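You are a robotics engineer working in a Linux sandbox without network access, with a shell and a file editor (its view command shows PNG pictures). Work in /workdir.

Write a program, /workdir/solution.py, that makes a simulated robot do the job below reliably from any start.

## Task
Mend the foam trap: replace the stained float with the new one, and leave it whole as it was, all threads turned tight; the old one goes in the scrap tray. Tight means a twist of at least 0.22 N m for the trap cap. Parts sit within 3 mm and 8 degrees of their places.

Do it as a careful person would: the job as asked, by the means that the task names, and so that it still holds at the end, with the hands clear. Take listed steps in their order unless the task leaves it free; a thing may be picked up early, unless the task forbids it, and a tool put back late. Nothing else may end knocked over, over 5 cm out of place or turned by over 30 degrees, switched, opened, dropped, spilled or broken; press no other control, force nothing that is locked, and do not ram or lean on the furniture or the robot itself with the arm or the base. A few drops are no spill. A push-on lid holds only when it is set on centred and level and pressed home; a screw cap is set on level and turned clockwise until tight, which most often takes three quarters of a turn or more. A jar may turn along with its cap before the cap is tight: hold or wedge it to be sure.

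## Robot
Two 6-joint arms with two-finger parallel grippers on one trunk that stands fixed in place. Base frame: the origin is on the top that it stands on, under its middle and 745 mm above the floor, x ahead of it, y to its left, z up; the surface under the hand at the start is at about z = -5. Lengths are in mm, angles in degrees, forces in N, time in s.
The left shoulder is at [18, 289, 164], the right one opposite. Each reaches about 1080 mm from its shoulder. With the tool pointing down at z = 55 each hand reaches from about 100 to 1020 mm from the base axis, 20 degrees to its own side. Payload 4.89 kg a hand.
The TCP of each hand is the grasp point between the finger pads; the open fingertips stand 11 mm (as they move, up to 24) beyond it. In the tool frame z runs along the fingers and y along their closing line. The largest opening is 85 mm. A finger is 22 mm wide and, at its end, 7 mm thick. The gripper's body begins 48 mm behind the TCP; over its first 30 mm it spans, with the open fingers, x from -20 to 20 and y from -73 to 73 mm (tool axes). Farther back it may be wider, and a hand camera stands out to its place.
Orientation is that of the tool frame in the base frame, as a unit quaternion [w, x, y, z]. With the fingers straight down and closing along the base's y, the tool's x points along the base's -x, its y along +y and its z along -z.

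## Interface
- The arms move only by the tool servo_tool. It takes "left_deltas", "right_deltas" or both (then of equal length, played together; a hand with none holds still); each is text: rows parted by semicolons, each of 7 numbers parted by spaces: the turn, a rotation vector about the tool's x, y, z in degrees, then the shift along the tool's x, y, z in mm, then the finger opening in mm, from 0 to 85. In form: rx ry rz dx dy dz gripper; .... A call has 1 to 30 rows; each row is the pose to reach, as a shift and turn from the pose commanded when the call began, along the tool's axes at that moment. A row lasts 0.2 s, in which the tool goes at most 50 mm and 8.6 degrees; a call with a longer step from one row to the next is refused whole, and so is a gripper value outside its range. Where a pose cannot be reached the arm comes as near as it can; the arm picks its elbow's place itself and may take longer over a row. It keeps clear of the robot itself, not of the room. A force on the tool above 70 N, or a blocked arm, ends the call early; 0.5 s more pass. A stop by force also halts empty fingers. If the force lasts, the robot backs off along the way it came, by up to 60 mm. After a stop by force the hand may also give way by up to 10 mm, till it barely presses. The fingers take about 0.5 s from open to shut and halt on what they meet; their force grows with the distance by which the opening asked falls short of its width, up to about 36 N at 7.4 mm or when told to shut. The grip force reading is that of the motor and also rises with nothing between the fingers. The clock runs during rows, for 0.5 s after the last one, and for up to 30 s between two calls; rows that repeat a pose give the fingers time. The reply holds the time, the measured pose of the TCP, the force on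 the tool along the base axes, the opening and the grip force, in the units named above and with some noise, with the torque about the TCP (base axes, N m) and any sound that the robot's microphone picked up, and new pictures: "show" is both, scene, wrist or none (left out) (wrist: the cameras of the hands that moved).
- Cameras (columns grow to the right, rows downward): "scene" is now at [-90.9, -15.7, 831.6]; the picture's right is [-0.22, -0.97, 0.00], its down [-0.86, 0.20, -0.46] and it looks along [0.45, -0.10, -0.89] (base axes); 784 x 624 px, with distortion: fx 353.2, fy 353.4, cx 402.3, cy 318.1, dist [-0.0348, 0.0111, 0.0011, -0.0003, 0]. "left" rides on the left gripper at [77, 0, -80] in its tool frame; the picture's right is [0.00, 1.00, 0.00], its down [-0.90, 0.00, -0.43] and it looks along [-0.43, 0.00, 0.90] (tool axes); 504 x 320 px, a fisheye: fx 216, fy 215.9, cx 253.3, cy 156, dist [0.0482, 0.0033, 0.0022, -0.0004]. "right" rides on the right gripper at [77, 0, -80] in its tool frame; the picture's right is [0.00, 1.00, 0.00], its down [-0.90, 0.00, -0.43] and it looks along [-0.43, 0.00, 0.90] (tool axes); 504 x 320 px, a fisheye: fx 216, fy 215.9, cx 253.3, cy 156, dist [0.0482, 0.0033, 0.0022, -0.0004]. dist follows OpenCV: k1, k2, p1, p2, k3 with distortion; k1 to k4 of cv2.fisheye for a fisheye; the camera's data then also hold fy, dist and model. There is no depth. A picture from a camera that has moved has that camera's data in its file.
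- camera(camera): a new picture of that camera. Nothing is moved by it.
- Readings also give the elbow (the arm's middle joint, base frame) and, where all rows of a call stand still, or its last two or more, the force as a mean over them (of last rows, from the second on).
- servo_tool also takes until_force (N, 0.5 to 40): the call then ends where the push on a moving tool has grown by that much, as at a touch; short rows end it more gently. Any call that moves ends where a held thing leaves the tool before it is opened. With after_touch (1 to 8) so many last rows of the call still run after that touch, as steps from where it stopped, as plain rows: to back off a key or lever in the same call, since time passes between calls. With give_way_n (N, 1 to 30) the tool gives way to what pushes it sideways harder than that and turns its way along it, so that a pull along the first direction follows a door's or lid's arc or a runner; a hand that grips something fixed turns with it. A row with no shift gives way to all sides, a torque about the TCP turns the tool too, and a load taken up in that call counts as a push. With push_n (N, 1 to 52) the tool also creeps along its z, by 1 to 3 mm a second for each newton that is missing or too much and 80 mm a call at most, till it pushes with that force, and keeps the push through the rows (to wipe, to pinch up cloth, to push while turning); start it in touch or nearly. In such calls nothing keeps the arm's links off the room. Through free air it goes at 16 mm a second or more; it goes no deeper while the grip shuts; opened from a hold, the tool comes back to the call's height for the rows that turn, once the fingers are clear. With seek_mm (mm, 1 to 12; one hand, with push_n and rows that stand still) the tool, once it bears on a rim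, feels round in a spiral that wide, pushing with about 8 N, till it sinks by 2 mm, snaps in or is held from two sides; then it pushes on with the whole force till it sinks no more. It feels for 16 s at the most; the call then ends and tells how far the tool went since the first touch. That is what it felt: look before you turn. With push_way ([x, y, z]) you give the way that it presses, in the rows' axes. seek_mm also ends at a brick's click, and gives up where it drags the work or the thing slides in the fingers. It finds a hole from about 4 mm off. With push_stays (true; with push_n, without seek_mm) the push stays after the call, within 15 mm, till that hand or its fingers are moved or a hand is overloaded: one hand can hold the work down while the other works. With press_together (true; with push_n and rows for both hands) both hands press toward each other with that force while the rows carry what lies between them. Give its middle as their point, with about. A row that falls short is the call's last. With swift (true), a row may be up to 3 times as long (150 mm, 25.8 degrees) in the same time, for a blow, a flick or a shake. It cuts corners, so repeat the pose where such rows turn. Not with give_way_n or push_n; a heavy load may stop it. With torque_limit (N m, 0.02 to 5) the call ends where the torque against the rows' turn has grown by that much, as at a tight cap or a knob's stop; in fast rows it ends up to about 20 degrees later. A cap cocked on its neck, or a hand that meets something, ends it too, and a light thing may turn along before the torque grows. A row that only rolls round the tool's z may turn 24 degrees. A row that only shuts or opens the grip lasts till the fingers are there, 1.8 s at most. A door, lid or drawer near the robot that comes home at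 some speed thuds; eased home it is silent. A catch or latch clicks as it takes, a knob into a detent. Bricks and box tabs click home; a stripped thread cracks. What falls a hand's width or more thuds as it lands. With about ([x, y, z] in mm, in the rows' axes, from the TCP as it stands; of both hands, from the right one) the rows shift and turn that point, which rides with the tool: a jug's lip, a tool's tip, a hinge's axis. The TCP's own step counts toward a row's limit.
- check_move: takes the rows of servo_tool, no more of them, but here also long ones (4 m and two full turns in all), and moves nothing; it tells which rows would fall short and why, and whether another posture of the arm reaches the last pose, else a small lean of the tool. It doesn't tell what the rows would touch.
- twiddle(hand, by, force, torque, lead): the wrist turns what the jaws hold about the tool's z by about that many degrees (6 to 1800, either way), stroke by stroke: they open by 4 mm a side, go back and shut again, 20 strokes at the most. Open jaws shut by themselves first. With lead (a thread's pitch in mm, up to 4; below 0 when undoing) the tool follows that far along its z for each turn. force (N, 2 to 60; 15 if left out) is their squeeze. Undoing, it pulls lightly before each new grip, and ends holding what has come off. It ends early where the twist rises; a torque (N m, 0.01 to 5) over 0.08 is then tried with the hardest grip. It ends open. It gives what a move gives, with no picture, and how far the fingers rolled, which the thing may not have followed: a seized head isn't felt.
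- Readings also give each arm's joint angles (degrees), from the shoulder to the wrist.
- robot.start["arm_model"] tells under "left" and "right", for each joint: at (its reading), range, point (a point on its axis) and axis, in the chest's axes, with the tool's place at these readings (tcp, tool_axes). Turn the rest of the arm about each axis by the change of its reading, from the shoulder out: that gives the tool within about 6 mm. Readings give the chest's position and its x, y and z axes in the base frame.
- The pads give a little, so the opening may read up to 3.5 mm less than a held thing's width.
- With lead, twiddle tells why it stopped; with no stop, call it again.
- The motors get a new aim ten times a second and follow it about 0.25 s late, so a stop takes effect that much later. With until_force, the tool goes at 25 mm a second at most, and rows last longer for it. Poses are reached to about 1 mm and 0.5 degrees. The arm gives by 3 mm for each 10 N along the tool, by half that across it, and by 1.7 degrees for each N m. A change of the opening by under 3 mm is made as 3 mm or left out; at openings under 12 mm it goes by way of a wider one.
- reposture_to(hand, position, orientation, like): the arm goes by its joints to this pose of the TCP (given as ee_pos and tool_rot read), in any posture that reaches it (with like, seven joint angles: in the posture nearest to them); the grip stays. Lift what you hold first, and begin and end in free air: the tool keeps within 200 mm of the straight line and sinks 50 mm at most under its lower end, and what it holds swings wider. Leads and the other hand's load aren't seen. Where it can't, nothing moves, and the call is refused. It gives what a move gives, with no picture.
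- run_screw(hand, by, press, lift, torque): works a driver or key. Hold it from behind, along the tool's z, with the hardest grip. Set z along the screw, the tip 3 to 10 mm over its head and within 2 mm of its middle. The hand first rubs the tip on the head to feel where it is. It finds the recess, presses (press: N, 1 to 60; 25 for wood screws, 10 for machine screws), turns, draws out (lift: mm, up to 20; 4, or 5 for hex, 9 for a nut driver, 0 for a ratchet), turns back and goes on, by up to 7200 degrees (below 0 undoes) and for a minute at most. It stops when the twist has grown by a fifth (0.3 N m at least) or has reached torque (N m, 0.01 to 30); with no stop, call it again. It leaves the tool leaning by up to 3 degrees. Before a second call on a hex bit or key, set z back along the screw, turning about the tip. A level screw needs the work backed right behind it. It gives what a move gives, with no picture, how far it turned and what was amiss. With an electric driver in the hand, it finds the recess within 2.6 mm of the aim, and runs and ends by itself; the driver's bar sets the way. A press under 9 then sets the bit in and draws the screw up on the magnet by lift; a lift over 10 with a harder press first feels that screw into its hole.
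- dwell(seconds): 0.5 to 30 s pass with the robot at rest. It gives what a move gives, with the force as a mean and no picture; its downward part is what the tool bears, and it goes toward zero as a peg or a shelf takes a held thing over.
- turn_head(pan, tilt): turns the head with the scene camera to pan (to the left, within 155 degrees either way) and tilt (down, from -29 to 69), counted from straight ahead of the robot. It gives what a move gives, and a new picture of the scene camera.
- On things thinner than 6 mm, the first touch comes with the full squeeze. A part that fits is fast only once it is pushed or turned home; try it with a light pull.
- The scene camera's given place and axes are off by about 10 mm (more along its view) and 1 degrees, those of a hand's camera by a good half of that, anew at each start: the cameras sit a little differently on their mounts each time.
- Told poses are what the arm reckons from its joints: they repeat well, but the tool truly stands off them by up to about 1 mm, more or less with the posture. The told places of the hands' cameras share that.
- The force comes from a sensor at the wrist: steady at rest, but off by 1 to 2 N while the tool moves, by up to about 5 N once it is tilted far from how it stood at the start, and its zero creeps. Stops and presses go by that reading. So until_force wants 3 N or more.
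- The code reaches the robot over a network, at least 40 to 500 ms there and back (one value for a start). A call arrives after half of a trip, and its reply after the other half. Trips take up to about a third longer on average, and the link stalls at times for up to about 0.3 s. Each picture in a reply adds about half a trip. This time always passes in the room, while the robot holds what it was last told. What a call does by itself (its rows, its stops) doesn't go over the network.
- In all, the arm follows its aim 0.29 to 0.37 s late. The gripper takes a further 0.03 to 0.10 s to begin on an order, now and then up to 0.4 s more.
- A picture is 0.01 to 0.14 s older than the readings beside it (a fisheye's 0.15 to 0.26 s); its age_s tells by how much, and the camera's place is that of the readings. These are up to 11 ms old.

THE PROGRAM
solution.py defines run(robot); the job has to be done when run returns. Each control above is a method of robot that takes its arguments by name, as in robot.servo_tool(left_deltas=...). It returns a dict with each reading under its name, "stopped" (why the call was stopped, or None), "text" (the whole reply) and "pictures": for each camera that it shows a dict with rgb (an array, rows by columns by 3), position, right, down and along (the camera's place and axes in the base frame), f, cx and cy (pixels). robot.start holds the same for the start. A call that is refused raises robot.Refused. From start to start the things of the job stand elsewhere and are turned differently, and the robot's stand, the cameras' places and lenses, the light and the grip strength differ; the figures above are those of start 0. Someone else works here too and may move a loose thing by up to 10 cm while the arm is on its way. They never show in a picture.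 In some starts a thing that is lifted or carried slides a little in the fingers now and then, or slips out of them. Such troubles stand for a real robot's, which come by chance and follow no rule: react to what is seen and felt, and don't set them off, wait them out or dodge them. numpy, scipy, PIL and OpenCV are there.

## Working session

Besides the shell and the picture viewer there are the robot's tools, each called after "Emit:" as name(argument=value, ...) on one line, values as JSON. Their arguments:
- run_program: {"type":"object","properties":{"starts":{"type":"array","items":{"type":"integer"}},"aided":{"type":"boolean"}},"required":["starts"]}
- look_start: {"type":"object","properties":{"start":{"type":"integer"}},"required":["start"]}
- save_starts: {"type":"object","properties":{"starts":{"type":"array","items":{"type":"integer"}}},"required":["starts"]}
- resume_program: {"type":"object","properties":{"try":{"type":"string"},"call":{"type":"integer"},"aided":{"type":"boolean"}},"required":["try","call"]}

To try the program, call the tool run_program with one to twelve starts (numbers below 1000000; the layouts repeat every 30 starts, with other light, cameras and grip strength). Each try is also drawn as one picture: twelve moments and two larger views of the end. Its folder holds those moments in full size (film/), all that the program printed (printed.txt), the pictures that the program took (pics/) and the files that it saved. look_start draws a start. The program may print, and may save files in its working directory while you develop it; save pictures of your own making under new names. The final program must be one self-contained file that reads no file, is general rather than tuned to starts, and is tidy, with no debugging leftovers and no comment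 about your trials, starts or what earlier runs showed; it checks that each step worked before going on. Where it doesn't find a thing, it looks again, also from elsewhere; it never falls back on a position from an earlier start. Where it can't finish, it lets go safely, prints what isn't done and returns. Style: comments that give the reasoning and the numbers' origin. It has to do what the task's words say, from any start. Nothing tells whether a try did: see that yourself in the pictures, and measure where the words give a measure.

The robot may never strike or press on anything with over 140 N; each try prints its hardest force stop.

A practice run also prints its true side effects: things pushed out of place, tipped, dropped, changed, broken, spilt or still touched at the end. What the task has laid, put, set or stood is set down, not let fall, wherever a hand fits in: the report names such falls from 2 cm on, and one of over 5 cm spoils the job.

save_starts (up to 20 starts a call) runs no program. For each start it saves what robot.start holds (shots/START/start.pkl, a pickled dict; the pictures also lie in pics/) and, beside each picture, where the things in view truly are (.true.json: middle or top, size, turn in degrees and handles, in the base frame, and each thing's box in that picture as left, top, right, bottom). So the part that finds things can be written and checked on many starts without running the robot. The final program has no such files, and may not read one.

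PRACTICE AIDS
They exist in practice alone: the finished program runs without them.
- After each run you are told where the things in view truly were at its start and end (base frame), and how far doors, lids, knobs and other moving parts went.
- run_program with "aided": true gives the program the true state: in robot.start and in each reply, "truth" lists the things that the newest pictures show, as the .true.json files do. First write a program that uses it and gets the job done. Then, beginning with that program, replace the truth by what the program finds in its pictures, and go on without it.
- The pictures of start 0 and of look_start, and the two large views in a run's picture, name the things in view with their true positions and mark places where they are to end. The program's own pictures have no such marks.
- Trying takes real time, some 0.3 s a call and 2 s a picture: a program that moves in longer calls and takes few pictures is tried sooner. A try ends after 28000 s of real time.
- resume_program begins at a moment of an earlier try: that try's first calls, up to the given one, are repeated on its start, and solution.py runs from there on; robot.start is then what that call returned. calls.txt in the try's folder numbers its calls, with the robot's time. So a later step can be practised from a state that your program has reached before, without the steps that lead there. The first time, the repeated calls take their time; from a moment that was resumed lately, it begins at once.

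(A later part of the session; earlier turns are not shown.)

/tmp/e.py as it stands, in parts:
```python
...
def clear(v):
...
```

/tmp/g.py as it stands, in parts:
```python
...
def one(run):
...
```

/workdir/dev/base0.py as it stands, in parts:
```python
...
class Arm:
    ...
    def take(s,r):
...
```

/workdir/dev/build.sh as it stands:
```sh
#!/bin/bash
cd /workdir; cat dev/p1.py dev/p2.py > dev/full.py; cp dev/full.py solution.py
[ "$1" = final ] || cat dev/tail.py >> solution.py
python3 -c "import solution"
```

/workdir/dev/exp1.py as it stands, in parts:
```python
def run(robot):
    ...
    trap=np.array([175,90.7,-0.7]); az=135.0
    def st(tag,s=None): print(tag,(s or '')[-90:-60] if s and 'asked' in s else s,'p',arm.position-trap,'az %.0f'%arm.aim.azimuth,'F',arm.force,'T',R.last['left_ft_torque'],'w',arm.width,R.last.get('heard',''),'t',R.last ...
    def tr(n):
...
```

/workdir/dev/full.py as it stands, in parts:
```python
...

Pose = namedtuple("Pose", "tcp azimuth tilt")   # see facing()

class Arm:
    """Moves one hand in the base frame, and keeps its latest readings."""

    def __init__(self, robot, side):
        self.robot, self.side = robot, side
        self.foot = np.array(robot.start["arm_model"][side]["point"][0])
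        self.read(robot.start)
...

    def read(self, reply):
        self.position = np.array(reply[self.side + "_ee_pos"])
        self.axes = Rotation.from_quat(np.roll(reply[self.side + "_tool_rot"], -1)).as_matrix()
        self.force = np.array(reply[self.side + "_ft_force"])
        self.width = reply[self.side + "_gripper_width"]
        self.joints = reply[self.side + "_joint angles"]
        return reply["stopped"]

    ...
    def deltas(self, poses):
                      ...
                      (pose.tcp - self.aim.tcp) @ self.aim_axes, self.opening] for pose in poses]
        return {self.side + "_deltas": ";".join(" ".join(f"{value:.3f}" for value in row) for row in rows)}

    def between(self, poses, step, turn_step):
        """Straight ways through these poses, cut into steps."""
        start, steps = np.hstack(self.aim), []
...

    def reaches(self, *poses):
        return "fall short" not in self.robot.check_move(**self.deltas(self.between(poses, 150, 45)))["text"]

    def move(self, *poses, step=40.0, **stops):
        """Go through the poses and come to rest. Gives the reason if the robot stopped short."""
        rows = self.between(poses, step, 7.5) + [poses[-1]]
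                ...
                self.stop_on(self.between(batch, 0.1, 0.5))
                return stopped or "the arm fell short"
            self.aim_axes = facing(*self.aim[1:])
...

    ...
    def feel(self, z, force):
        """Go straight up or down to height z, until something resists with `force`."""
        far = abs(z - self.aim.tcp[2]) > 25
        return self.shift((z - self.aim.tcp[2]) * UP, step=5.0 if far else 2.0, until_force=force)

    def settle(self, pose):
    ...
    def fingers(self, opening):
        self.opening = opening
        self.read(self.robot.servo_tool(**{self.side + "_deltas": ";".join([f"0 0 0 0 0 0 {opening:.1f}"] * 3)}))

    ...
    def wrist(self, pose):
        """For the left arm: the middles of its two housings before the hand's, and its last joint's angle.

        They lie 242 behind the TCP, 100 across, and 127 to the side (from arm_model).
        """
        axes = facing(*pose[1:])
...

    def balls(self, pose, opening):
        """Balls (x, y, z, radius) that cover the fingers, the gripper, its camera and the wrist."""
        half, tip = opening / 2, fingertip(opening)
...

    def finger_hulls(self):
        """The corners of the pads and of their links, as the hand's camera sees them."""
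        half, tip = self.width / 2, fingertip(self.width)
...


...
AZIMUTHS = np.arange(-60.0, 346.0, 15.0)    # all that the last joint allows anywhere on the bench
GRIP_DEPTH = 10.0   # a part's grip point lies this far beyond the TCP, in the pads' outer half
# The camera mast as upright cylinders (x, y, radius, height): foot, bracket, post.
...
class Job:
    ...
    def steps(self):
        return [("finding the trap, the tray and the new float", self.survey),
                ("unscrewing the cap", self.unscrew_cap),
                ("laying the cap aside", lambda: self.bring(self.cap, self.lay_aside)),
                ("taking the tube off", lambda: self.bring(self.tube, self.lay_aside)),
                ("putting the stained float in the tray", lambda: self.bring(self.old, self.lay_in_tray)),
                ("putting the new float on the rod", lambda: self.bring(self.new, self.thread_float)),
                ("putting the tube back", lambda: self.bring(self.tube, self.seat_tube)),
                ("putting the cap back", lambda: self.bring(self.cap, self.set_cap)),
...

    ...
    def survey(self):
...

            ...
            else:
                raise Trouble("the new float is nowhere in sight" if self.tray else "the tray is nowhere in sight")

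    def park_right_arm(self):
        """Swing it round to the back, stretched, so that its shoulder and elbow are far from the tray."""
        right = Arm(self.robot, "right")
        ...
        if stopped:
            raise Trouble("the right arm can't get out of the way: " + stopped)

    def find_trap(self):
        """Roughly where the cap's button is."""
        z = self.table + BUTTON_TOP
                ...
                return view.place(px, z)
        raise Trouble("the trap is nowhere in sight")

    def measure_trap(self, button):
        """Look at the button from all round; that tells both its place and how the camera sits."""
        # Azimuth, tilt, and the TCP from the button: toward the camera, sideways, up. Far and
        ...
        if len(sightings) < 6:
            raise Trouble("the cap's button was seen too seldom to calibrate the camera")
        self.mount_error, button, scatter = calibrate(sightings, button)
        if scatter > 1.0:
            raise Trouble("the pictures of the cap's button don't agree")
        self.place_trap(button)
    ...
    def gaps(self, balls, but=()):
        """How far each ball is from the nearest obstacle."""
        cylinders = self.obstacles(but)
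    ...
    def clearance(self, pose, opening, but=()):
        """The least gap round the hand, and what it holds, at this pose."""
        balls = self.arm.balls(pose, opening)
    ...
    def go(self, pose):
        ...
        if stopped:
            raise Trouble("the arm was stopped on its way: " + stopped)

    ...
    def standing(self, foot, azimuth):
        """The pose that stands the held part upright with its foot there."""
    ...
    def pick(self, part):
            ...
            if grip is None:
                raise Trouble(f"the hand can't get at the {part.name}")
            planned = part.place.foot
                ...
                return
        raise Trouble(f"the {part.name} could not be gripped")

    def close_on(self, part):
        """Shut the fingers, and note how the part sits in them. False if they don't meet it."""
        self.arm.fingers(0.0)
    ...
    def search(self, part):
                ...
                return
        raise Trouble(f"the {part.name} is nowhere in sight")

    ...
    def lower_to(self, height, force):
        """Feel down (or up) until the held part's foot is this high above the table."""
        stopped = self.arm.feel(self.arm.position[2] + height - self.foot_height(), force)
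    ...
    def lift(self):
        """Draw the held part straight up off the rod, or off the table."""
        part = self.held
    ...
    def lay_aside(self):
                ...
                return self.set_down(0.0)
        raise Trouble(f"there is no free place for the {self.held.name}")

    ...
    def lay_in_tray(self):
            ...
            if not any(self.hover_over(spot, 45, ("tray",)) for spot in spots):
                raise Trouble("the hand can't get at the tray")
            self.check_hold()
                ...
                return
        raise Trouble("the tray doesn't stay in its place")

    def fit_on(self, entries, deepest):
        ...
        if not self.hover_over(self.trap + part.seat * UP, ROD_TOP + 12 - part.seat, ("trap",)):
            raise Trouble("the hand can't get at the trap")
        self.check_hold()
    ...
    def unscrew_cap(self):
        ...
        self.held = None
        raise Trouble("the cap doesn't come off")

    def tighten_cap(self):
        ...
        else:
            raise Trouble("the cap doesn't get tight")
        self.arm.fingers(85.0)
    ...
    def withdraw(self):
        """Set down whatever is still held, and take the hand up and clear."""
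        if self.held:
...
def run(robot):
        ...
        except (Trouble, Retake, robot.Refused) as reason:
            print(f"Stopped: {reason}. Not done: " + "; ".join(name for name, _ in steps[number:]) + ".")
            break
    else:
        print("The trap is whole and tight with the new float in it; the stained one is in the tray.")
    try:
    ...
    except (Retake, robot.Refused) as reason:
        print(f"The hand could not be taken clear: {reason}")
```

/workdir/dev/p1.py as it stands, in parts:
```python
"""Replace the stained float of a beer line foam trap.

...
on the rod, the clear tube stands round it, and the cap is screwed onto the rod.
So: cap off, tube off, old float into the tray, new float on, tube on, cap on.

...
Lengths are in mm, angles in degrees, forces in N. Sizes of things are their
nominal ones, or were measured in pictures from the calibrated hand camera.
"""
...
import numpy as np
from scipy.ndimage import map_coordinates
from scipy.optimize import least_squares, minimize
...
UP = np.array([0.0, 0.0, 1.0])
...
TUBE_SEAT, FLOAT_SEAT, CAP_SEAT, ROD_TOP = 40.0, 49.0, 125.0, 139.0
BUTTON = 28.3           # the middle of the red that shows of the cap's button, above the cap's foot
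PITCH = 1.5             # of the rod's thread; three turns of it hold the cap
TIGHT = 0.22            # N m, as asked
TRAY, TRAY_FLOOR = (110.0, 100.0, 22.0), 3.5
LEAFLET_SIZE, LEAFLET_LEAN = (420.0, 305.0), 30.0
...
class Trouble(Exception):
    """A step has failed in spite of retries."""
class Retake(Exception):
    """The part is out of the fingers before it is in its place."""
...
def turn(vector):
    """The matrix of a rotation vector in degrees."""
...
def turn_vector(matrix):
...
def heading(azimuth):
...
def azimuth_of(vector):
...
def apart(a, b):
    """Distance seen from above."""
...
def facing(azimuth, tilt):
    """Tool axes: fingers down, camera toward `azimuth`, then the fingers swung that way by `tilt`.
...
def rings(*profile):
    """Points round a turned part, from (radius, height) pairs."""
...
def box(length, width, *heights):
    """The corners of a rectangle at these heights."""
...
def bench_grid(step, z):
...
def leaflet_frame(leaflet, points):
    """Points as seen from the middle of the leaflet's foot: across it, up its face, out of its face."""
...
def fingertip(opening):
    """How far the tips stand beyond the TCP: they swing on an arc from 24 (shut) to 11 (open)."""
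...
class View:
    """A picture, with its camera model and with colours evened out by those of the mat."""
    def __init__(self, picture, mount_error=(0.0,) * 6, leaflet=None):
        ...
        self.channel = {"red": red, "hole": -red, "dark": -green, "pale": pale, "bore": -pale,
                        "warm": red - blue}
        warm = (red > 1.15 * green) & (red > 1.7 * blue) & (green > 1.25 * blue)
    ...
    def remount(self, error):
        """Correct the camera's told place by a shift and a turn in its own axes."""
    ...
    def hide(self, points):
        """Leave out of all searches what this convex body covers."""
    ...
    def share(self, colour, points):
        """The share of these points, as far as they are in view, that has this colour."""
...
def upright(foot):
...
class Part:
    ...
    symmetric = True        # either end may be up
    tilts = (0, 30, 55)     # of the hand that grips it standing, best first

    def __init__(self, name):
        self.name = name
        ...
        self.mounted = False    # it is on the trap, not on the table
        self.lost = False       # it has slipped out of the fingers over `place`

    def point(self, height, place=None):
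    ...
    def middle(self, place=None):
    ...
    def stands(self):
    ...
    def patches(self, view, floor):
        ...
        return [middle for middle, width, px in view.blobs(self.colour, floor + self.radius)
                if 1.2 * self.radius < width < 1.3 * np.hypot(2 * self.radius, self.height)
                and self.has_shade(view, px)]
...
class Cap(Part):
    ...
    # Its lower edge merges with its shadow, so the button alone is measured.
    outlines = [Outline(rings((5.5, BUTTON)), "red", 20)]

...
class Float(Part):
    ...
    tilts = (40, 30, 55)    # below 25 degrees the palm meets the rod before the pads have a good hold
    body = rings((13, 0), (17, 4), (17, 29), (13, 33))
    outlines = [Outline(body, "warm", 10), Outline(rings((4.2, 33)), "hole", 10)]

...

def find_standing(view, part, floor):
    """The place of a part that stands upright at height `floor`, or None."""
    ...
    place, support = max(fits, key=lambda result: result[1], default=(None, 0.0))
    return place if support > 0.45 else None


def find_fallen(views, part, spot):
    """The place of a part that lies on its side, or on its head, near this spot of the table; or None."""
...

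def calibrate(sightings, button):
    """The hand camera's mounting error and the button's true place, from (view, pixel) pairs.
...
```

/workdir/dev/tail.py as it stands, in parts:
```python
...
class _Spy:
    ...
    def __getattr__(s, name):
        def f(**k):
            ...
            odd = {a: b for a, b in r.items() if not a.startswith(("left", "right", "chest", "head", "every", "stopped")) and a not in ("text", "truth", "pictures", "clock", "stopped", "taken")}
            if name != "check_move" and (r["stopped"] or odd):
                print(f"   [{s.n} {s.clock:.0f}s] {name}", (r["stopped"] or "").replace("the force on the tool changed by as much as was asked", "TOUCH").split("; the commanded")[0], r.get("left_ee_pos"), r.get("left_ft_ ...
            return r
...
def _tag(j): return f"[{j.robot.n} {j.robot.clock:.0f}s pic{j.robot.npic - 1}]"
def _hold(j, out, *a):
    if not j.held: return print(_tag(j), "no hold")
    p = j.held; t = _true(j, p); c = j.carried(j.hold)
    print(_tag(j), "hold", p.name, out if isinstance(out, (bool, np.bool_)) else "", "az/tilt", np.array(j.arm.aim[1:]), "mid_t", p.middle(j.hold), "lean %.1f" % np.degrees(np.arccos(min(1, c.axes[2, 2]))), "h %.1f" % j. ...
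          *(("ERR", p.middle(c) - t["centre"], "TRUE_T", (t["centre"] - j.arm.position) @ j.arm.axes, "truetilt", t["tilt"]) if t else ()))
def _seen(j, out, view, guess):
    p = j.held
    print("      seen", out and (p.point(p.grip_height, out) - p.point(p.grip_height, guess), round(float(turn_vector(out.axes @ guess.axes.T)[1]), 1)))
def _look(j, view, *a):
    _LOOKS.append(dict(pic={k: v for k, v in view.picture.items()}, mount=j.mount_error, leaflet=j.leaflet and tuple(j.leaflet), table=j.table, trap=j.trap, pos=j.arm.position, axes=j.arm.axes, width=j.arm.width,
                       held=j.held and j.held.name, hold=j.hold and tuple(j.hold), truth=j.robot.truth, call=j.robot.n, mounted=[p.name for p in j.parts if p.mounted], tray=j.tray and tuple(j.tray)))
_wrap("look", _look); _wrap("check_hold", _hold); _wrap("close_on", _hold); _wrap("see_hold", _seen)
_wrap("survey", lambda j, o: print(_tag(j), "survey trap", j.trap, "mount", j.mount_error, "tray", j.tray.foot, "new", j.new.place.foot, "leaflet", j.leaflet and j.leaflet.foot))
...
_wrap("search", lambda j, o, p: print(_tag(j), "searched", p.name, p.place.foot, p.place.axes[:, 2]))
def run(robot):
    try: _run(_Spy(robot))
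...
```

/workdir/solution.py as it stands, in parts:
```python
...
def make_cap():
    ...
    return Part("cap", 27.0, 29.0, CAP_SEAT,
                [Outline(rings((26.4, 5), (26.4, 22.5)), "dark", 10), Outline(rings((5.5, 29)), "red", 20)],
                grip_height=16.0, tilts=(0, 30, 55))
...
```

```bash
cd /workdir && python3 - <<'E'
s=open('dev/p1.py').read()
def rep(a,b):
    global s
    assert s.count(a)==1,(a,s.count(a))
    s=s.replace(a,b)
rep('''"warm": red - blue}''','''"warm": np.minimum(red - blue, 2.5 * (green - blue))}''')
rep("Outline(rings((5.5, BUTTON))","Outline(rings((5.5, 29))")
rep("return place if support > 0.45 else None","return place if support > 0.55 else None")
rep("if 1.2 * self.radius < width","if 1.4 * self.radius < width")
rep('''        self.lost = False       # it has slipped out of the fingers over `place`
''','')
rep('''    tilts = (0, 30, 55)     # of the hand that grips it standing, best first
''','''    tilts = (0, 30, 55)     # of the hand that grips it standing, best first
    slack = 4.0             # how far off its height in the fingers may be after a look
''')
rep('''    body = rings((13, 0), (17, 4), (17, 29), (13, 33))
''','''    slack = SAG             # the tilted hand's camera looks along its axis, and can't tell its height
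    body = rings((13, 0), (17, 4), (17, 29), (13, 33))
''')
rep('''TRAY, TRAY_FLOOR =''','''SAG = 28.0              # a part can slide down between the pads by about this much and still be held
TRAY, TRAY_FLOOR =''')
rep('''def calibrate(''','''def crossing(rays):
    """The point nearest to these rays (eye, point on the ray), and by how much it misses them."""
    def misses(point):
        return np.ravel([np.cross(point - eye, on - eye) / np.linalg.norm(on - eye) for eye, on in rays])

    result = least_squares(misses, rays[0][1])
    return result.x, np.linalg.norm(result.fun)


def calibrate(''')
open('dev/p1.py','w').write(s)
E
cat > dev/p2.py <<'E'


# ------------------------------------------------------------------------- arms

Pose = namedtuple("Pose", "tcp azimuth tilt")   # see facing()


def at_height(pose, z):
    return pose._replace(tcp=np.array([*pose.tcp[:2], z]))


def line(start, end, count):
    """So many poses from one to the other, both included."""
    return [Pose(at[:3], *at[3:]) for at in np.linspace(np.hstack(start), np.hstack(end), count)]


class Arm:
    """Moves one hand in the base frame, and keeps its latest readings."""

    def __init__(self, robot, side):
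        self.robot, self.side = robot, side
        self.foot = np.array(robot.start["arm_model"][side]["point"][0])
        self.read(robot.start)
        self.opening = min(self.width, 85.0)
        # Rows count from the commanded pose, so that is kept track of. Its azimuth is
        # counted on without wrapping, in step with the first and the last joint.
        about = 180 + self.joints[6] + (-self.joints[0] if side == "left" else self.joints[0])
        azimuth = about + (azimuth_of(self.axes[:, 0]) - about + 180) % 360 - 180
        self.aim, self.aim_axes = Pose(self.position, azimuth, 0.0), self.axes

    def read(self, reply):
        self.position = np.array(reply[self.side + "_ee_pos"])
        self.axes = Rotation.from_quat(np.roll(reply[self.side + "_tool_rot"], -1)).as_matrix()
        self.twist = -reply[self.side + "_ft_torque"][2]    # what resists a clockwise turn
        self.width = reply[self.side + "_gripper_width"]
        self.joints = reply[self.side + "_joint angles"]
        return reply["stopped"]

    def deltas(self, poses):
        rows = [np.r_[turn_vector(self.aim_axes.T @ facing(*pose[1:])),
                      (pose.tcp - self.aim.tcp) @ self.aim_axes, self.opening] for pose in poses]
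        return {self.side + "_deltas": ";".join(" ".join(f"{value:.3f}" for value in row) for row in rows)}

    def between(self, poses, step, turn_step):
        """Straight ways through these poses, cut into steps."""
        steps = []
        for start, end in zip([self.aim, *poses], poses):
            change = np.hstack(end) - np.hstack(start)
            length = max(np.linalg.norm(change[:3]) / step, np.linalg.norm(change[3:]) / turn_step)
            steps += line(start, end, int(length) + 2)[1:]
        return steps

    def reaches(self, *poses):
        return "fall short" not in self.robot.check_move(**self.deltas(self.between(poses, 150, 45)))["text"]

    def roll_limit(self, sign):
        """The farthest azimuth, this way round, to which the hand can roll. Its joint goes to 174 degrees."""
        ends = self.aim.azimuth - self.joints[6] + sign * np.arange(160, 0, -20)
        return next((end for end in ends if self.reaches(self.aim._replace(azimuth=end))), self.aim.azimuth)

    def move(self, *poses, step=40.0, turn_step=7.5, **stops):
        """Go through the poses and come to rest. Gives the reason if the robot stopped short."""
        rows = self.between(poses, step, turn_step) + [poses[-1]]
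        for first in range(0, len(rows), 23):     # 23 rows turn by less than half a turn
            batch = rows[first:first + 23]
            stopped = self.read(self.robot.servo_tool(**self.deltas(batch), **stops))
            if not stopped and np.linalg.norm(self.position - batch[-1].tcp) > 8:
                stopped = "the arm fell short"
            if stopped:
                self.stop_on(self.between(batch, 0.1, 0.5), stopped)
                return stopped
            self.aim, self.aim_axes = batch[-1], facing(*batch[-1][1:])
        return None

    def stop_on(self, way, reason):
        """After a stop the commanded pose is the point of the way that the tool got to, or the measured one."""
        turned = Rotation.from_matrix([self.axes.T @ facing(*pose[1:]) for pose in way]).magnitude()
        gaps = np.linalg.norm([pose.tcp - self.position for pose in way], axis=1)
        nearest = way[np.argmin(np.hypot(gaps, np.degrees(turned)))]
        if "on the row's line" in reason:
            self.aim, self.aim_axes = nearest, facing(*nearest[1:])
        else:
            self.aim, self.aim_axes = nearest._replace(tcp=self.position), self.axes

    def feel(self, z, force, step=2.0):
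        """Go straight up or down to height z, until something resists with `force`.

        A stop comes 0.3 s late, which adds 5 N for each millimetre of `step`.
        """
        return self.move(at_height(self.aim, z), step=step, until_force=force)

    def settle(self, pose):
        """Come to a pose in free air. A move may land half a millimetre off; then half of the miss is made up."""
        for _ in range(4):
            self.move(pose, step=10.0)
            miss, skew = self.position - pose.tcp, turn_vector(self.axes @ self.aim_axes.T)
            if np.linalg.norm(miss[:2]) < 0.45 and abs(miss[2]) < 1 and np.linalg.norm(skew) < 0.4:
                return
            self.aim = self.aim._replace(tcp=(self.aim.tcp + self.position) / 2)
            self.aim_axes = turn(skew / 2) @ self.aim_axes

    def fingers(self, opening):
        self.opening = opening
        self.read(self.robot.servo_tool(**{self.side + "_deltas": ";".join([f"0 0 0 0 0 0 {opening:.1f}"] * 3)}))

    def wrist(self, pose):
        """For the left arm: the middles of its two housings before the hand's, and its last joint's angle.

        They lie 242 behind the TCP, 100 across, and 127 to the side (from arm_model).
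        """
        axes = facing(*pose[1:])
        knuckle = pose.tcp - 242 * axes[:, 2]
        offset = np.degrees(np.arcsin(min(1.0, 134 / apart(knuckle, self.foot))))
        sideways = heading(azimuth_of(knuckle - self.foot) + offset + 90)
        back = np.cross(sideways, axes[:, 2])
        back /= np.linalg.norm(back)
        return knuckle + 100 * back, knuckle + 100 * back + 127 * sideways, azimuth_of(back @ axes)

    def roll(self, pose):
        """The last joint's angle at a pose, counted on beyond half a turn."""
        about = self.wrist(Pose(pose.tcp, 130.0, 0.0))[2] + pose.azimuth - 130
        return about + (self.wrist(pose)[2] - about + 180) % 360 - 180

    def balls(self, pose, opening):
        """Balls (x, y, z, radius) that cover the fingers, the gripper, its camera and the wrist."""
        half, tip = opening / 2, fingertip(opening)
        balls = [(0, 0, -105, 40), (0, 0, -145, 44), (0, 0, -190, 50), (0, 0, -242, 64),
                 (77, 0, -88, 25), (50, 0, -110, 25)]
        for side in (-1, 1):
            balls += [(x, side * (half + 4), z, 6.5) for x in (-6, 6) for z in (tip - 5, tip - 16, -8)]
            balls += [(0, side * (half + 14), -24, 16), (0, side * (half + 16), -42, 20), (0, side * 42, -66, 26)]
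        balls = np.array(balls, float)
        balls[:, :3] = pose.tcp + balls[:, :3] @ facing(*pose[1:]).T
        return np.vstack([balls] + [[*middle, 66] for middle in self.wrist(pose)[:2]])

    def finger_hulls(self):
        """The corners of the pads and of their links, as the hand's camera sees them."""
        half, tip = self.width / 2, fingertip(self.width)
        pad = [(x, y, z) for x in (-12, 12) for y in (half - 0.7, half + 9) for z in (tip + 1.5, -22)]
        link = [(x, y, z) for x in (-20, 20)
                for y, z in ((half, -22), (half + 28, -18), (half + 45, -55), (half / 3, -60))]
        return [self.position + (np.array(corners) * [1, side, 1]) @ self.axes.T
                for corners in (pad, link) for side in (-1, 1)]


# ---------------------------------------------------------------------- the job

AZIMUTHS = np.arange(-60.0, 346.0, 15.0)    # all that the last joint allows anywhere on the bench
GRIP_DEPTH = 10.0   # a part's grip point lies this far beyond the TCP, in the pads' outer half

# Obstacles are upright blocks: x, y, half length in x and in y, a radius added all round, and the top.
MAST = [(0, 0, 0, 0, 62, 60), (8, 0, 66, 26, 4, 118), (-10, 0, 12, 12, 14, 900)]    # foot, bracket, post
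ARM_FEET = [(60, 420, 100, 100, 2, 15), (60, -420, 100, 100, 2, 15), (60, -420, 0, 0, 90, 260)]
# The trap stands square to the bench within 7 degrees, which the radii allow for.
TRAP = [(0, 0, 28, 28, 7, TUBE_SEAT), (0, 0, 0, 48, 14, 32), (0, 0, 0, 0, 4, ROD_TOP)]  # body, hose tails, rod
PLATE = (105.0, 165.0)  # the steel plate under it, with the same allowance

# Where to try a part that stands on a rim. The cap, the closest fit, goes on within about 1.2 mm.
HOPS = [np.zeros(3)] + [radius * heading(azimuth) for radius, step in ((1.6, 60), (3.2, 36))
                        for azimuth in range(0, 360, step)]


class Job:
    def __init__(self, robot):
        self.robot = robot
        self.arm = Arm(robot, "left")
        self.cap, self.tube = Cap("cap"), Tube("tube")
        self.old, self.new = Float("stained float", True), Float("new float", False)
        self.parts = (self.cap, self.tube, self.old, self.new)
        self.mount_error = np.zeros(6)
        self.table = -5.0       # as told, until it is measured
        self.trap = self.tray = self.leaflet = self.overview = None
        self.held = None        # the part in the fingers,
        self.hold = None        # its place in the tool's frame,
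        self.square = False     # and whether that is known well enough to put it on the trap

    def steps(self):
        return [("finding the trap, the tray and the new float", self.survey),
                ("taking the cap off", lambda: self.bring(self.cap, self.lay_aside, self.is_aside)),
                ("taking the tube off", lambda: self.bring(self.tube, self.lay_aside, self.is_aside)),
                ("scrapping the stained float", lambda: self.bring(self.old, self.lay_in_tray, self.is_in_tray)),
                ("putting the new float on the rod", lambda: self.bring(self.new, self.mount, self.is_seated)),
                ("putting the tube back", lambda: self.bring(self.tube, self.mount, self.is_seated)),
                ("screwing the cap on tight", self.close_trap)]

    def bring(self, part, put, is_done):
        """Take a part, put it, and look where it has got to; again, until that is where it belongs."""
        for _ in range(8):
            try:
                self.pick(part)
                self.lift()
                put()
            except Retake as reason:
                print(f"The {part.name} {reason}.")
            self.find(part)
            if is_done(part):
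                return
        raise Trouble(f"the {part.name} doesn't come to its place")

    def is_aside(self, part):
        return part.stands() and apart(part.middle(), self.trap) > 100 and not self.is_in_tray(part)

    def is_in_tray(self, part):
        return bool(self.tray) and np.abs((part.middle() - self.tray.foot) @ self.tray.axes)[:2].max() < TRAY[1] / 2

    def is_seated(self, part):
        """The cap rests 4.5 mm high on the start of its thread; a part on a rim stands 9 mm high or more."""
        return part.mounted and apart(part.place.foot, self.trap) < 4 \
            and abs(part.place.foot[2] - self.table - part.seat) < 7

    # ------------------------------------------------------------------ looking

    def look(self):
        picture = self.robot.camera(camera="left")["pictures"]["left"]
        view = View(picture, self.mount_error, self.leaflet)
        for hull in self.arm.finger_hulls():
            view.hide(hull)
        return view

    def look_from(self, poses):
        """Pictures from those of these poses that the hand can take."""
        for pose in poses:
            if abs(self.arm.roll(pose)) < 165 and self.clearance(pose, self.arm.width) > 8 \
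                    and self.arm.reaches(*self.way_to(pose)):
                self.go(pose)
                yield self.look()

    def look_at(self, spot, height, ahead=0.0):
        """Pictures of a spot from one side after another, with the TCP so far ahead of it, toward the camera."""
        first = self.arm.aim.azimuth
        azimuths = first + (90 if first < 130 else -90) * np.array([0, 1, 2, -1])
        over = np.array([*spot[:2], self.table + height])
        return self.look_from(Pose(over + ahead * heading(azimuth), azimuth, tilt)
                              for tilt in (0.0, 35.0) for azimuth in azimuths)

    def look_round(self):
        """Pictures from above the leaflet's top, which together show the whole bench from several sides."""
        stations = ((260, 60, 120), (300, -120, 180), (220, -140, 60), (330, 190, 180), (240, 170, 60),
                    (440, 380, 120), (420, 80, 40), (420, -260, 200), (150, -200, 200), (160, 130, 180))
        return self.look_from(Pose(np.array([x, y, self.table + 300]), azimuth, 10.0) for x, y, azimuth in stations)

    def note_loose_things(self, view):
        """Someone may move things, so each picture brings up to date what it shows standing. Gives those parts."""
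        if self.held:
            view.hide(self.held.hull(self.carried()))
        self.tray = find_tray(view, self.table) or self.tray
        seen = []
        for part in self.parts:
            if part is not self.held and not part.mounted:
                place = find_standing(view, part, self.table)
                if place:
                    part.place = place
                    seen.append(part)
                    if self.is_in_tray(part):
                        part.place = find_standing(view, part, self.table + TRAY_FLOOR) or place
        return seen

    def find(self, part):
        """Look for a part where it was last, and then everywhere. It may have fallen over."""
        nearby = ()
        if part.place:
            if apart(part.middle(), self.trap) < 60 and (self.inspect(part) or part.mounted):
                return
            nearby = islice(self.look_at(part.middle(), 170), 2)
        tried = []
        for view in chain(nearby, self.look_round()):
            if part in self.note_loose_things(view):
                return
            for spot in part.patches(self.without_lookalikes(view, part), self.table):
                if len(tried) < 8 and all(apart(spot, other) > 25 for other in tried):
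                    tried.append(spot)
                    if self.examine(part, np.array([*spot[:2], self.table])):
                        return
        raise Trouble(f"the {part.name} is nowhere in sight")

    def without_lookalikes(self, view, part):
        """The trap's plate mirrors things as palely as the tube does; its body and the mast are as dark as the cap."""
        if part is self.tube:
            view.hide(self.trap + box(*PLATE, 0, 10))
        if part is self.cap:
            view.hide(self.trap + box(70, 70, 0, TUBE_SEAT))
            view.hide(box(160, 124, 0, 110))
        return view

    def examine(self, part, spot):
        """Make out from three sides how a part stands or lies near this spot. False if it isn't there."""
        views = []
        # From 35 degrees off the vertical; from straight above, a lying float shows no long side.
        for view in islice(self.look_at(spot, 135, ahead=50), 3):
            if part in self.note_loose_things(view):
                return True
            views.append(self.without_lookalikes(view, part))
        place = find_fallen(views, part, spot) if views else None
        part.place = place or part.place
        return place is not None

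    def inspect(self, part):
        """Find a part on the trap, at whatever height, by crossing the rays to its top. False if it isn't there."""
        rays = []
        for view in islice(self.look_at(self.trap, 200), 4):
            place = find_standing(view, part, self.table + part.seat + 3, near=self.trap)
            if place:
                rays.append((view.eye, part.point(part.height, place)))
            if len(rays) == 2:
                top, miss = crossing(rays)
                foot = top - part.height * UP
                if miss < 3 and TUBE_SEAT - 12 < foot[2] - self.table < ROD_TOP + 5:
                    if apart(foot, self.trap) < 2:
                        foot[:2] = self.trap[:2]
                    part.place, part.mounted = upright(foot), True
                    return True
                del rays[0]
        return False

    # ---------------------------------------------------------------- surveying

    def survey(self):
        self.park_right_arm()
        self.overview = View(self.robot.turn_head(pan=0, tilt=62)["pictures"]["scene"])
        self.leaflet = self.overview.leaflet = find_leaflet(self.overview, self.table)
        self.measure_trap(self.find_trap())

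        # The scene camera is off by a centimetre or two; the button shows which way.
        for button in self.cap.guesses(self.overview, self.table + CAP_SEAT):
            self.overview.eye = self.overview.eye + (self.trap - button) * [1, 1, 0]
            self.leaflet = find_leaflet(self.overview, self.table)

        if not self.tray:
            self.find_tray(self.look_round())
        if not self.new.place:
            self.find(self.new)

    def park_right_arm(self):
        """Swing it round to the back, stretched, so that its shoulder and elbow are far from the tray."""
        right = Arm(self.robot, "right")
        arc = [Pose(right.foot + turn(swing * UP) @ [520.0, 138.0, 430.0], 180 + swing, 0.0)
               for swing in np.linspace(min(right.joints[0], 0.0), -135, 5)]
        stopped = right.move(at_height(right.aim, 430.0), *arc, step=48.0)
        if stopped:
            raise Trouble("the right arm can't get out of the way: " + stopped)

    def find_trap(self):
        """Roughly where the cap's button is."""
        for view in chain([self.overview], self.look_round()):
            for button in self.cap.guesses(view, self.table + CAP_SEAT):
                return button
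        raise Trouble("the trap is nowhere in sight")

    def find_tray(self, views):
        before = self.tray
        for view in views:
            self.note_loose_things(view)
            if self.tray is not before:
                return
        raise Trouble("the tray is nowhere in sight")

    def measure_trap(self, button):
        """Look at the button from all round; that tells both its place and how the camera sits."""
        # Azimuth, tilt, and the TCP from the button: toward the camera, sideways, up. Far and
        # sideways views tell the camera's turn, opposite ones its shift, tilted ones the height.
        stations = ((120, 0, 0, 0, 135), (120, 0, 0, 90, 80), (120, 0, 0, -90, 80), (120, 0, -75, 0, 60),
                    (210, 0, 0, 0, 35), (150, 30, 0, 0, 40), (120, 0, 0, 0, 35), (90, -15, 0, 0, 40),
                    (60, 30, 0, 0, 40), (30, 0, 0, 0, 35))
        self.place_trap(button)
        views = list(self.look_from(Pose(button + facing(azimuth, 0) @ [ahead, sideways, -above], azimuth, tilt)
                                    for azimuth, tilt, ahead, sideways, above in stations))
        sightings = [(view, px) for view in views if (px := find_button(view, button[2])) is not None]
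        if len(sightings) < 6:
            raise Trouble("the cap's button was seen too seldom to calibrate the camera")
        self.mount_error, button, scatter = calibrate(sightings, button)
        if scatter > 1.0:
            raise Trouble("the pictures of the cap's button don't agree")
        self.place_trap(button)
        for view in views:
            view.remount(self.mount_error)
            self.note_loose_things(view)

    def place_trap(self, button):
        self.trap = button - (CAP_SEAT + BUTTON) * UP
        self.table = self.trap[2]
        for part in (self.cap, self.tube, self.old):
            part.place, part.mounted = upright(self.trap + part.seat * UP), True

    # ----------------------------------------------------------------- planning

    def obstacles(self, but=()):
        """All that stands on the bench, save the leaflet."""
        blocks = MAST + ARM_FEET
        if self.trap is not None and "trap" not in but:
            blocks += [(*self.trap[:2], *block[2:]) for block in TRAP]
        if self.tray and "tray" not in but:
            quarters = self.tray.foot + box(54, 54, 0) @ self.tray.axes.T
            blocks += [(x, y, 0, 0, 34, TRAY[2]) for x, y, _ in quarters]
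        for part in self.parts:
            if part.place and part is not self.held and part not in but and not (part.mounted and "trap" in but):
                top = part.hull()[:, 2].max() - self.table
                blocks += [(*part.point(h)[:2], 0, 0, part.radius, top) for h in np.linspace(0, part.height, 3)]
        return np.array(blocks)

    def gaps(self, balls, but=()):
        """How far each ball is from the nearest obstacle."""
        blocks = self.obstacles(but)
        beyond = np.maximum(np.abs(balls[:, None, :2] - blocks[:, :2]) - blocks[:, 2:4], 0)
        beside = np.linalg.norm(beyond, axis=2) - blocks[:, 4]
        above = balls[:, 2:3] - self.table - blocks[:, 5]
        gaps = np.where((beside > 0) & (above > 0), np.hypot(beside, above), np.maximum(beside, above)).min(1)
        if self.leaflet:
            across, upward, before = leaflet_frame(self.leaflet, balls[:, :3]).T
            outside = np.max([np.abs(across) - LEAFLET_SIZE[0] / 2, upward - LEAFLET_SIZE[1], before], axis=0)
            gaps = np.minimum(gaps, outside - 8)    # its place is known to about 8 mm
        return gaps - balls[:, 3]

    def balls(self, pose, opening, sag=0.0):
        """Balls that cover the hand and what it holds, if that has slid down by `sag`."""
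        balls = self.arm.balls(pose, opening)
        if self.held:
            points = np.vstack([self.held.hull(self.hold)[::4], self.hold.foot]) @ facing(*pose[1:]).T
            balls = np.vstack([balls, np.c_[pose.tcp + points - sag * UP, np.zeros(len(points))]])
        return balls

    def clearance(self, pose, opening, but=()):
        """The least gap round the hand, and what it holds, at this pose."""
        balls = self.balls(pose, opening)
        bulky = balls[balls[:, 3] > 10]     # all but these may come down to the table
        return min(self.gaps(balls, but).min(), (bulky[:, 2] - bulky[:, 3]).min() - self.table)

    def way_to(self, pose):
        """Up, across and down, 12 mm clear of everything. A part is carried no higher than that takes."""
        start = self.arm.aim
        length = max(apart(start.tcp, pose.tcp) / 24, np.hypot(*np.subtract(start[1:], pose[1:])) / 15)
        across = line(start, pose, min(int(length) + 2, 18))
        level = (min if self.held else max)(start.tcp[2], pose.tcp[2])
        # Someone may have put any loose thing in the way.
        tallest = max(part.height for part in self.parts if part is self.new or not (part.mounted or part is self.held))

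        def lowest(point):
            balls = self.balls(at_height(point, 0.0), self.arm.width, SAG - 12)
            heights = max(level, self.table + tallest + 12 - (balls[:, 2] - balls[:, 3]).min()) + np.arange(0, 250, 8)
            enough = min(12.0, self.gaps(balls + [0, 0, heights[-1], 0]).min())     # no height clears the mast
            return next(z for z in heights if self.gaps(balls + [0, 0, z, 0]).min() >= enough)

        # Rise a step early and sink a step late, and don't dip between two obstacles.
        z = maximum_filter1d([lowest(point) for point in across], 3)
        z = np.minimum(np.maximum.accumulate(z), np.maximum.accumulate(z[::-1])[::-1])
        return [*map(at_height, across, z), pose]

    def go(self, pose):
        stopped = self.arm.move(*self.way_to(pose), step=25.0 if self.held else 40.0)
        self.check_grip()
        if stopped:
            raise Trouble("the arm was stopped on its way: " + stopped)

    def choose(self, groups, opening, but=()):
        """Of these groups of poses (the earlier the better) one pose that is in reach and has room; or None."""
        ranked = []
        for order, poses in enumerate(groups):
            for pose in poses:
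                roll, room = abs(self.arm.roll(pose)), self.clearance(pose, opening, but)
                if roll < 165 and room > 1:
                    effort = 0.03 * roll + 0.02 * abs(pose.azimuth - self.arm.aim.azimuth)
                    ranked.append(((room < 6, order, effort - min(room, 15)), pose))
        ranked.sort(key=lambda entry: entry[0])
        return next((pose for _, pose in ranked if self.arm.reaches(*self.way_to(pose))), None)

    def grips(self, part):
        """The poses in which a part can be gripped where it is, in groups from best to worst."""
        axis = part.place.axes[:, 2]
        if part.stands():
            point, tilts = part.point(part.grip_height), part.tilts
            if part.mounted and part is self.cap:
                tilts = (0,)    # it has to be turned about its axis
            groups = [(AZIMUTHS, tilt) for tilt in tilts]
        else:
            # The pads go on its round sides. Tilting from -30 to 60 degrees, or back, then gives
            # it a quarter turn; from the grips between those it can only be taken to a better place.
            point, ahead, behind = part.middle(), AZIMUTHS, AZIMUTHS
            if abs(axis[2]) < 0.5:
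                ahead = azimuth_of(axis) + np.arange(-360, 541, 180 if part.symmetric else 360)
                behind = ahead + 180
            groups = [(ahead, -30), (behind, 58)] + [(np.union1d(ahead, behind), tilt) for tilt in (0, 30)]
        # A tilted finger's corner reaches lower, by a millimetre for each 10 degrees.
        return [[Pose(point + abs(tilt) / 10 * UP - GRIP_DEPTH * facing(azimuth, tilt)[:, 2], azimuth, tilt)
                 for azimuth in azimuths] for azimuths, tilt in groups]

    def resting(self, spot, azimuth):
        """The pose that rests the held part on a spot: upright, or as near as quarter turns and the hand allow."""
        axis = self.hold.axes[:, 2]
        tilt = np.degrees(np.arctan2(axis[0], -axis[2]))
        turns = (0, 180, -180, 90, -90) if self.held.symmetric else (0, 90, -90, 180, -180)
        tilt = next(tilt + by for by in turns if -36 < tilt + by < 64)
        axes = facing(azimuth, tilt)
        under = [*(axes @ self.held.middle(self.hold))[:2], (self.held.hull(self.hold) @ axes.T)[:, 2].min()]
        return Pose(spot - under, azimuth, tilt)

    def free_spots(self):
        """Places on the bare mat to stand a part, best first."""
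        spots = bench_grid(15, self.table).reshape(-1, 3)
        room = self.gaps(np.c_[spots, np.zeros(len(spots))])
        reach = apart(spots, self.arm.foot)
        routes = np.vstack([np.linspace(self.trap, end, 10) for end in (self.tray.foot, self.new.place.foot)])
        # Near the hand and off the floats' routes. Moved by 100 mm, the part should still be clear of the
        # mast and of the bench's back edge, and 280 mm from the arm's foot, as the upright hand needs.
        merit = (np.minimum(room, 90) - 0.2 * apart(spots, self.arm.position)
                 + np.minimum(apart(spots[:, None], routes).min(1), 60)
                 + 0.4 * np.minimum(spots[:, 0], 220) + 0.25 * np.minimum(reach, 380))
        merit[(reach < 290) | (reach > 800) | (room < 45)] = -np.inf
        for i in np.argsort(-merit)[:np.isfinite(merit).sum()]:
            if self.overview.share("mat", spots[i] + rings((15, 0), (30, 0), (45, 0))) > 0.9:
                yield spots[i]

    # ------------------------------------------------------ taking and carrying

    def pick(self, part):
        for _ in range(6):
            if self.reach_for(part) and self.close_on(part):
                return
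            part.mounted = False
            self.find(part)
        raise Trouble(f"the {part.name} could not be gripped")

    def reach_for(self, part):
        """Bring the open fingers round a part. False if it isn't where it was thought to be.

        One that stands loose is measured from above, and again between the fingers.
        """
        sure = self.is_seated(part) if part.mounted else part.stands()
        opening = min(2 * part.radius + (20 if sure else 30), 85.0)
        but = (part, "trap" if part.mounted else "tray" if self.is_in_tray(part) else None)
        grip = self.choose(self.grips(part), opening, but)
        if grip is None:
            raise Trouble(f"the hand can't get at the {part.name}")
        self.square = sure and (grip.tilt == 0 or isinstance(part, Float))
        offset = grip.tcp - part.place.foot
        hover = 35 + max(part.hull()[:, 2].max(), self.table + (ROD_TOP if part.mounted else self.tube.height))

        def aimed():
            return grip._replace(tcp=part.place.foot + offset)

        def is_there():
            return part.mounted or not sure or (
                part in self.note_loose_things(self.look()) and apart(aimed().tcp, grip.tcp) < 6
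                and self.clearance(aimed(), opening, but) > -1)

        self.arm.opening = max(opening, self.arm.opening)
        self.go(at_height(grip, hover))
        if not is_there():
            return False
        self.arm.opening = opening
        self.arm.settle(at_height(aimed(), hover))
        if self.arm.feel(aimed().tcp[2], 6, step=5.0) or not is_there():
            return False
        self.arm.settle(aimed())
        return True

    def close_on(self, part):
        """Shut the fingers, and note how the part sits in them. False if they don't meet it."""
        opening = self.arm.opening
        self.arm.fingers(0.0)
        # The pads give, so the opening may read up to 3.5 mm less than the part's width.
        if not -4.5 < self.arm.width - 2 * part.radius < 2.5:
            self.arm.fingers(opening)
            return False
        # Shutting has drawn it to the middle between them.
        foot = (part.place.foot - self.arm.position) @ self.arm.axes * [1, 0, 1]
        self.held, self.hold = part, Place(foot, self.arm.axes.T @ part.place.axes)
        return True

    def carried(self):
        """The held part's place in the base frame."""
        return Place(self.arm.position + self.arm.axes @ self.hold.foot, self.arm.axes @ self.hold.axes)

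    def foot_height(self):
        return self.held.hull(self.carried())[:, 2].min() - self.table

    def feel_to(self, height, force, step=2.0):
        """Feel down (or up) until the held part's foot is this high above the table."""
        stopped = self.arm.feel(self.arm.aim.tcp[2] + height - self.foot_height(), force, step)
        self.check_grip()
        return stopped

    def lift(self):
        """Draw the held part straight up off the rod, or off the table."""
        part, floor = self.held, self.foot_height()
        if part.mounted:
            if part is self.cap:
                self.unscrew()
            self.draw_off()
            self.check_hold()
        else:
            self.feel_to(floor + SAG, 30, step=5.0)
            if self.check_hold() > 8 and self.set_down(floor):
                raise Retake("has slid too far in the fingers")

    def draw_off(self):
        # The tube may sit tight on its seal; 40 N is the most that a push fit takes.
        if all(self.feel_to(ROD_TOP + SAG, force, step=5.0) for force in (20, 40)):
            raise Trouble(f"the {self.held.name} is stuck")
        self.held.mounted = False

    def check_grip(self):
        part = self.held
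        if part and self.arm.width < 2 * part.radius - 8:
            part.place, part.mounted = upright([*part.middle(self.carried())[:2], self.table]), False
            self.held = None
            self.arm.fingers(85.0)      # they may have shut on the rod
            raise Retake("has slipped out of the fingers")

    def check_hold(self):
        """Look whether the held part has slid, and reckon with it if so. Gives how far."""
        part, start, view = self.held, self.carried(), self.look()
        # One picture tells no depth: the upright hand's shows a slide downward, the tilted one's a slide aside.
        ways, downs = np.eye(3)[:2], [0]
        if abs(self.arm.aim.tilt) < 10:
            ways, downs = np.array([UP, self.arm.axes[:, 1]]), range(-12, 30, 3)
        place, support = max((fit(view, part, start._replace(foot=start.foot - down * UP), ways) for down in downs),
                             key=lambda result: result[1])
        slide = (place.foot - start.foot) @ self.arm.axes * [1, 0, 1]
        if not self.square or support < 0.45 or np.linalg.norm(slide) < 1.5:    # the fit is good to about 1 mm
            slide = np.zeros(3)
        self.hold = self.hold._replace(foot=self.hold.foot + slide)
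        self.note_loose_things(view)
        return np.linalg.norm(slide)

    def release(self):
        part, place = self.held, self.carried()
        part.place, self.held = place, None
        if part.stands() or (part.symmetric and place.axes[2, 2] < -0.9):
            part.place = upright(part.middle() - part.height / 2 * UP)
        self.arm.fingers(2 * part.radius + 16)

    # ------------------------------------------------------------------ putting

    def hover_over(self, spot, above, but=()):
        """Bring the held part over a spot where it is to rest. False if the hand can't work there."""
        pose = self.choose([[self.resting(spot, azimuth) for azimuth in AZIMUTHS]], 2 * self.held.radius + 16, but)
        if pose:
            self.go(self.resting(spot + above * UP, pose.azimuth))
            self.check_hold()
        return pose is not None

    def land(self, height, force):
        """Lower the held part until it meets something. True if that is at this height."""
        slack = self.held.slack if self.square else SAG
        touched = self.feel_to(height - 15, force)
        if touched and self.foot_height() > height + slack:
            self.check_hold()   # it may have slid on the way down
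        return bool(touched) and self.foot_height() < height + slack

    def set_down(self, floor):
        """Let go of the held part once it is felt to rest on a floor this high. False if it isn't."""
        landed = self.land(floor, 4)
        if landed:
            self.release()
        return landed

    def lay_aside(self):
        tried = []
        for _ in range(12):
            spot = next((s for s in self.free_spots() if all(apart(s, other) > 40 for other in tried)), None)
            if spot is None:
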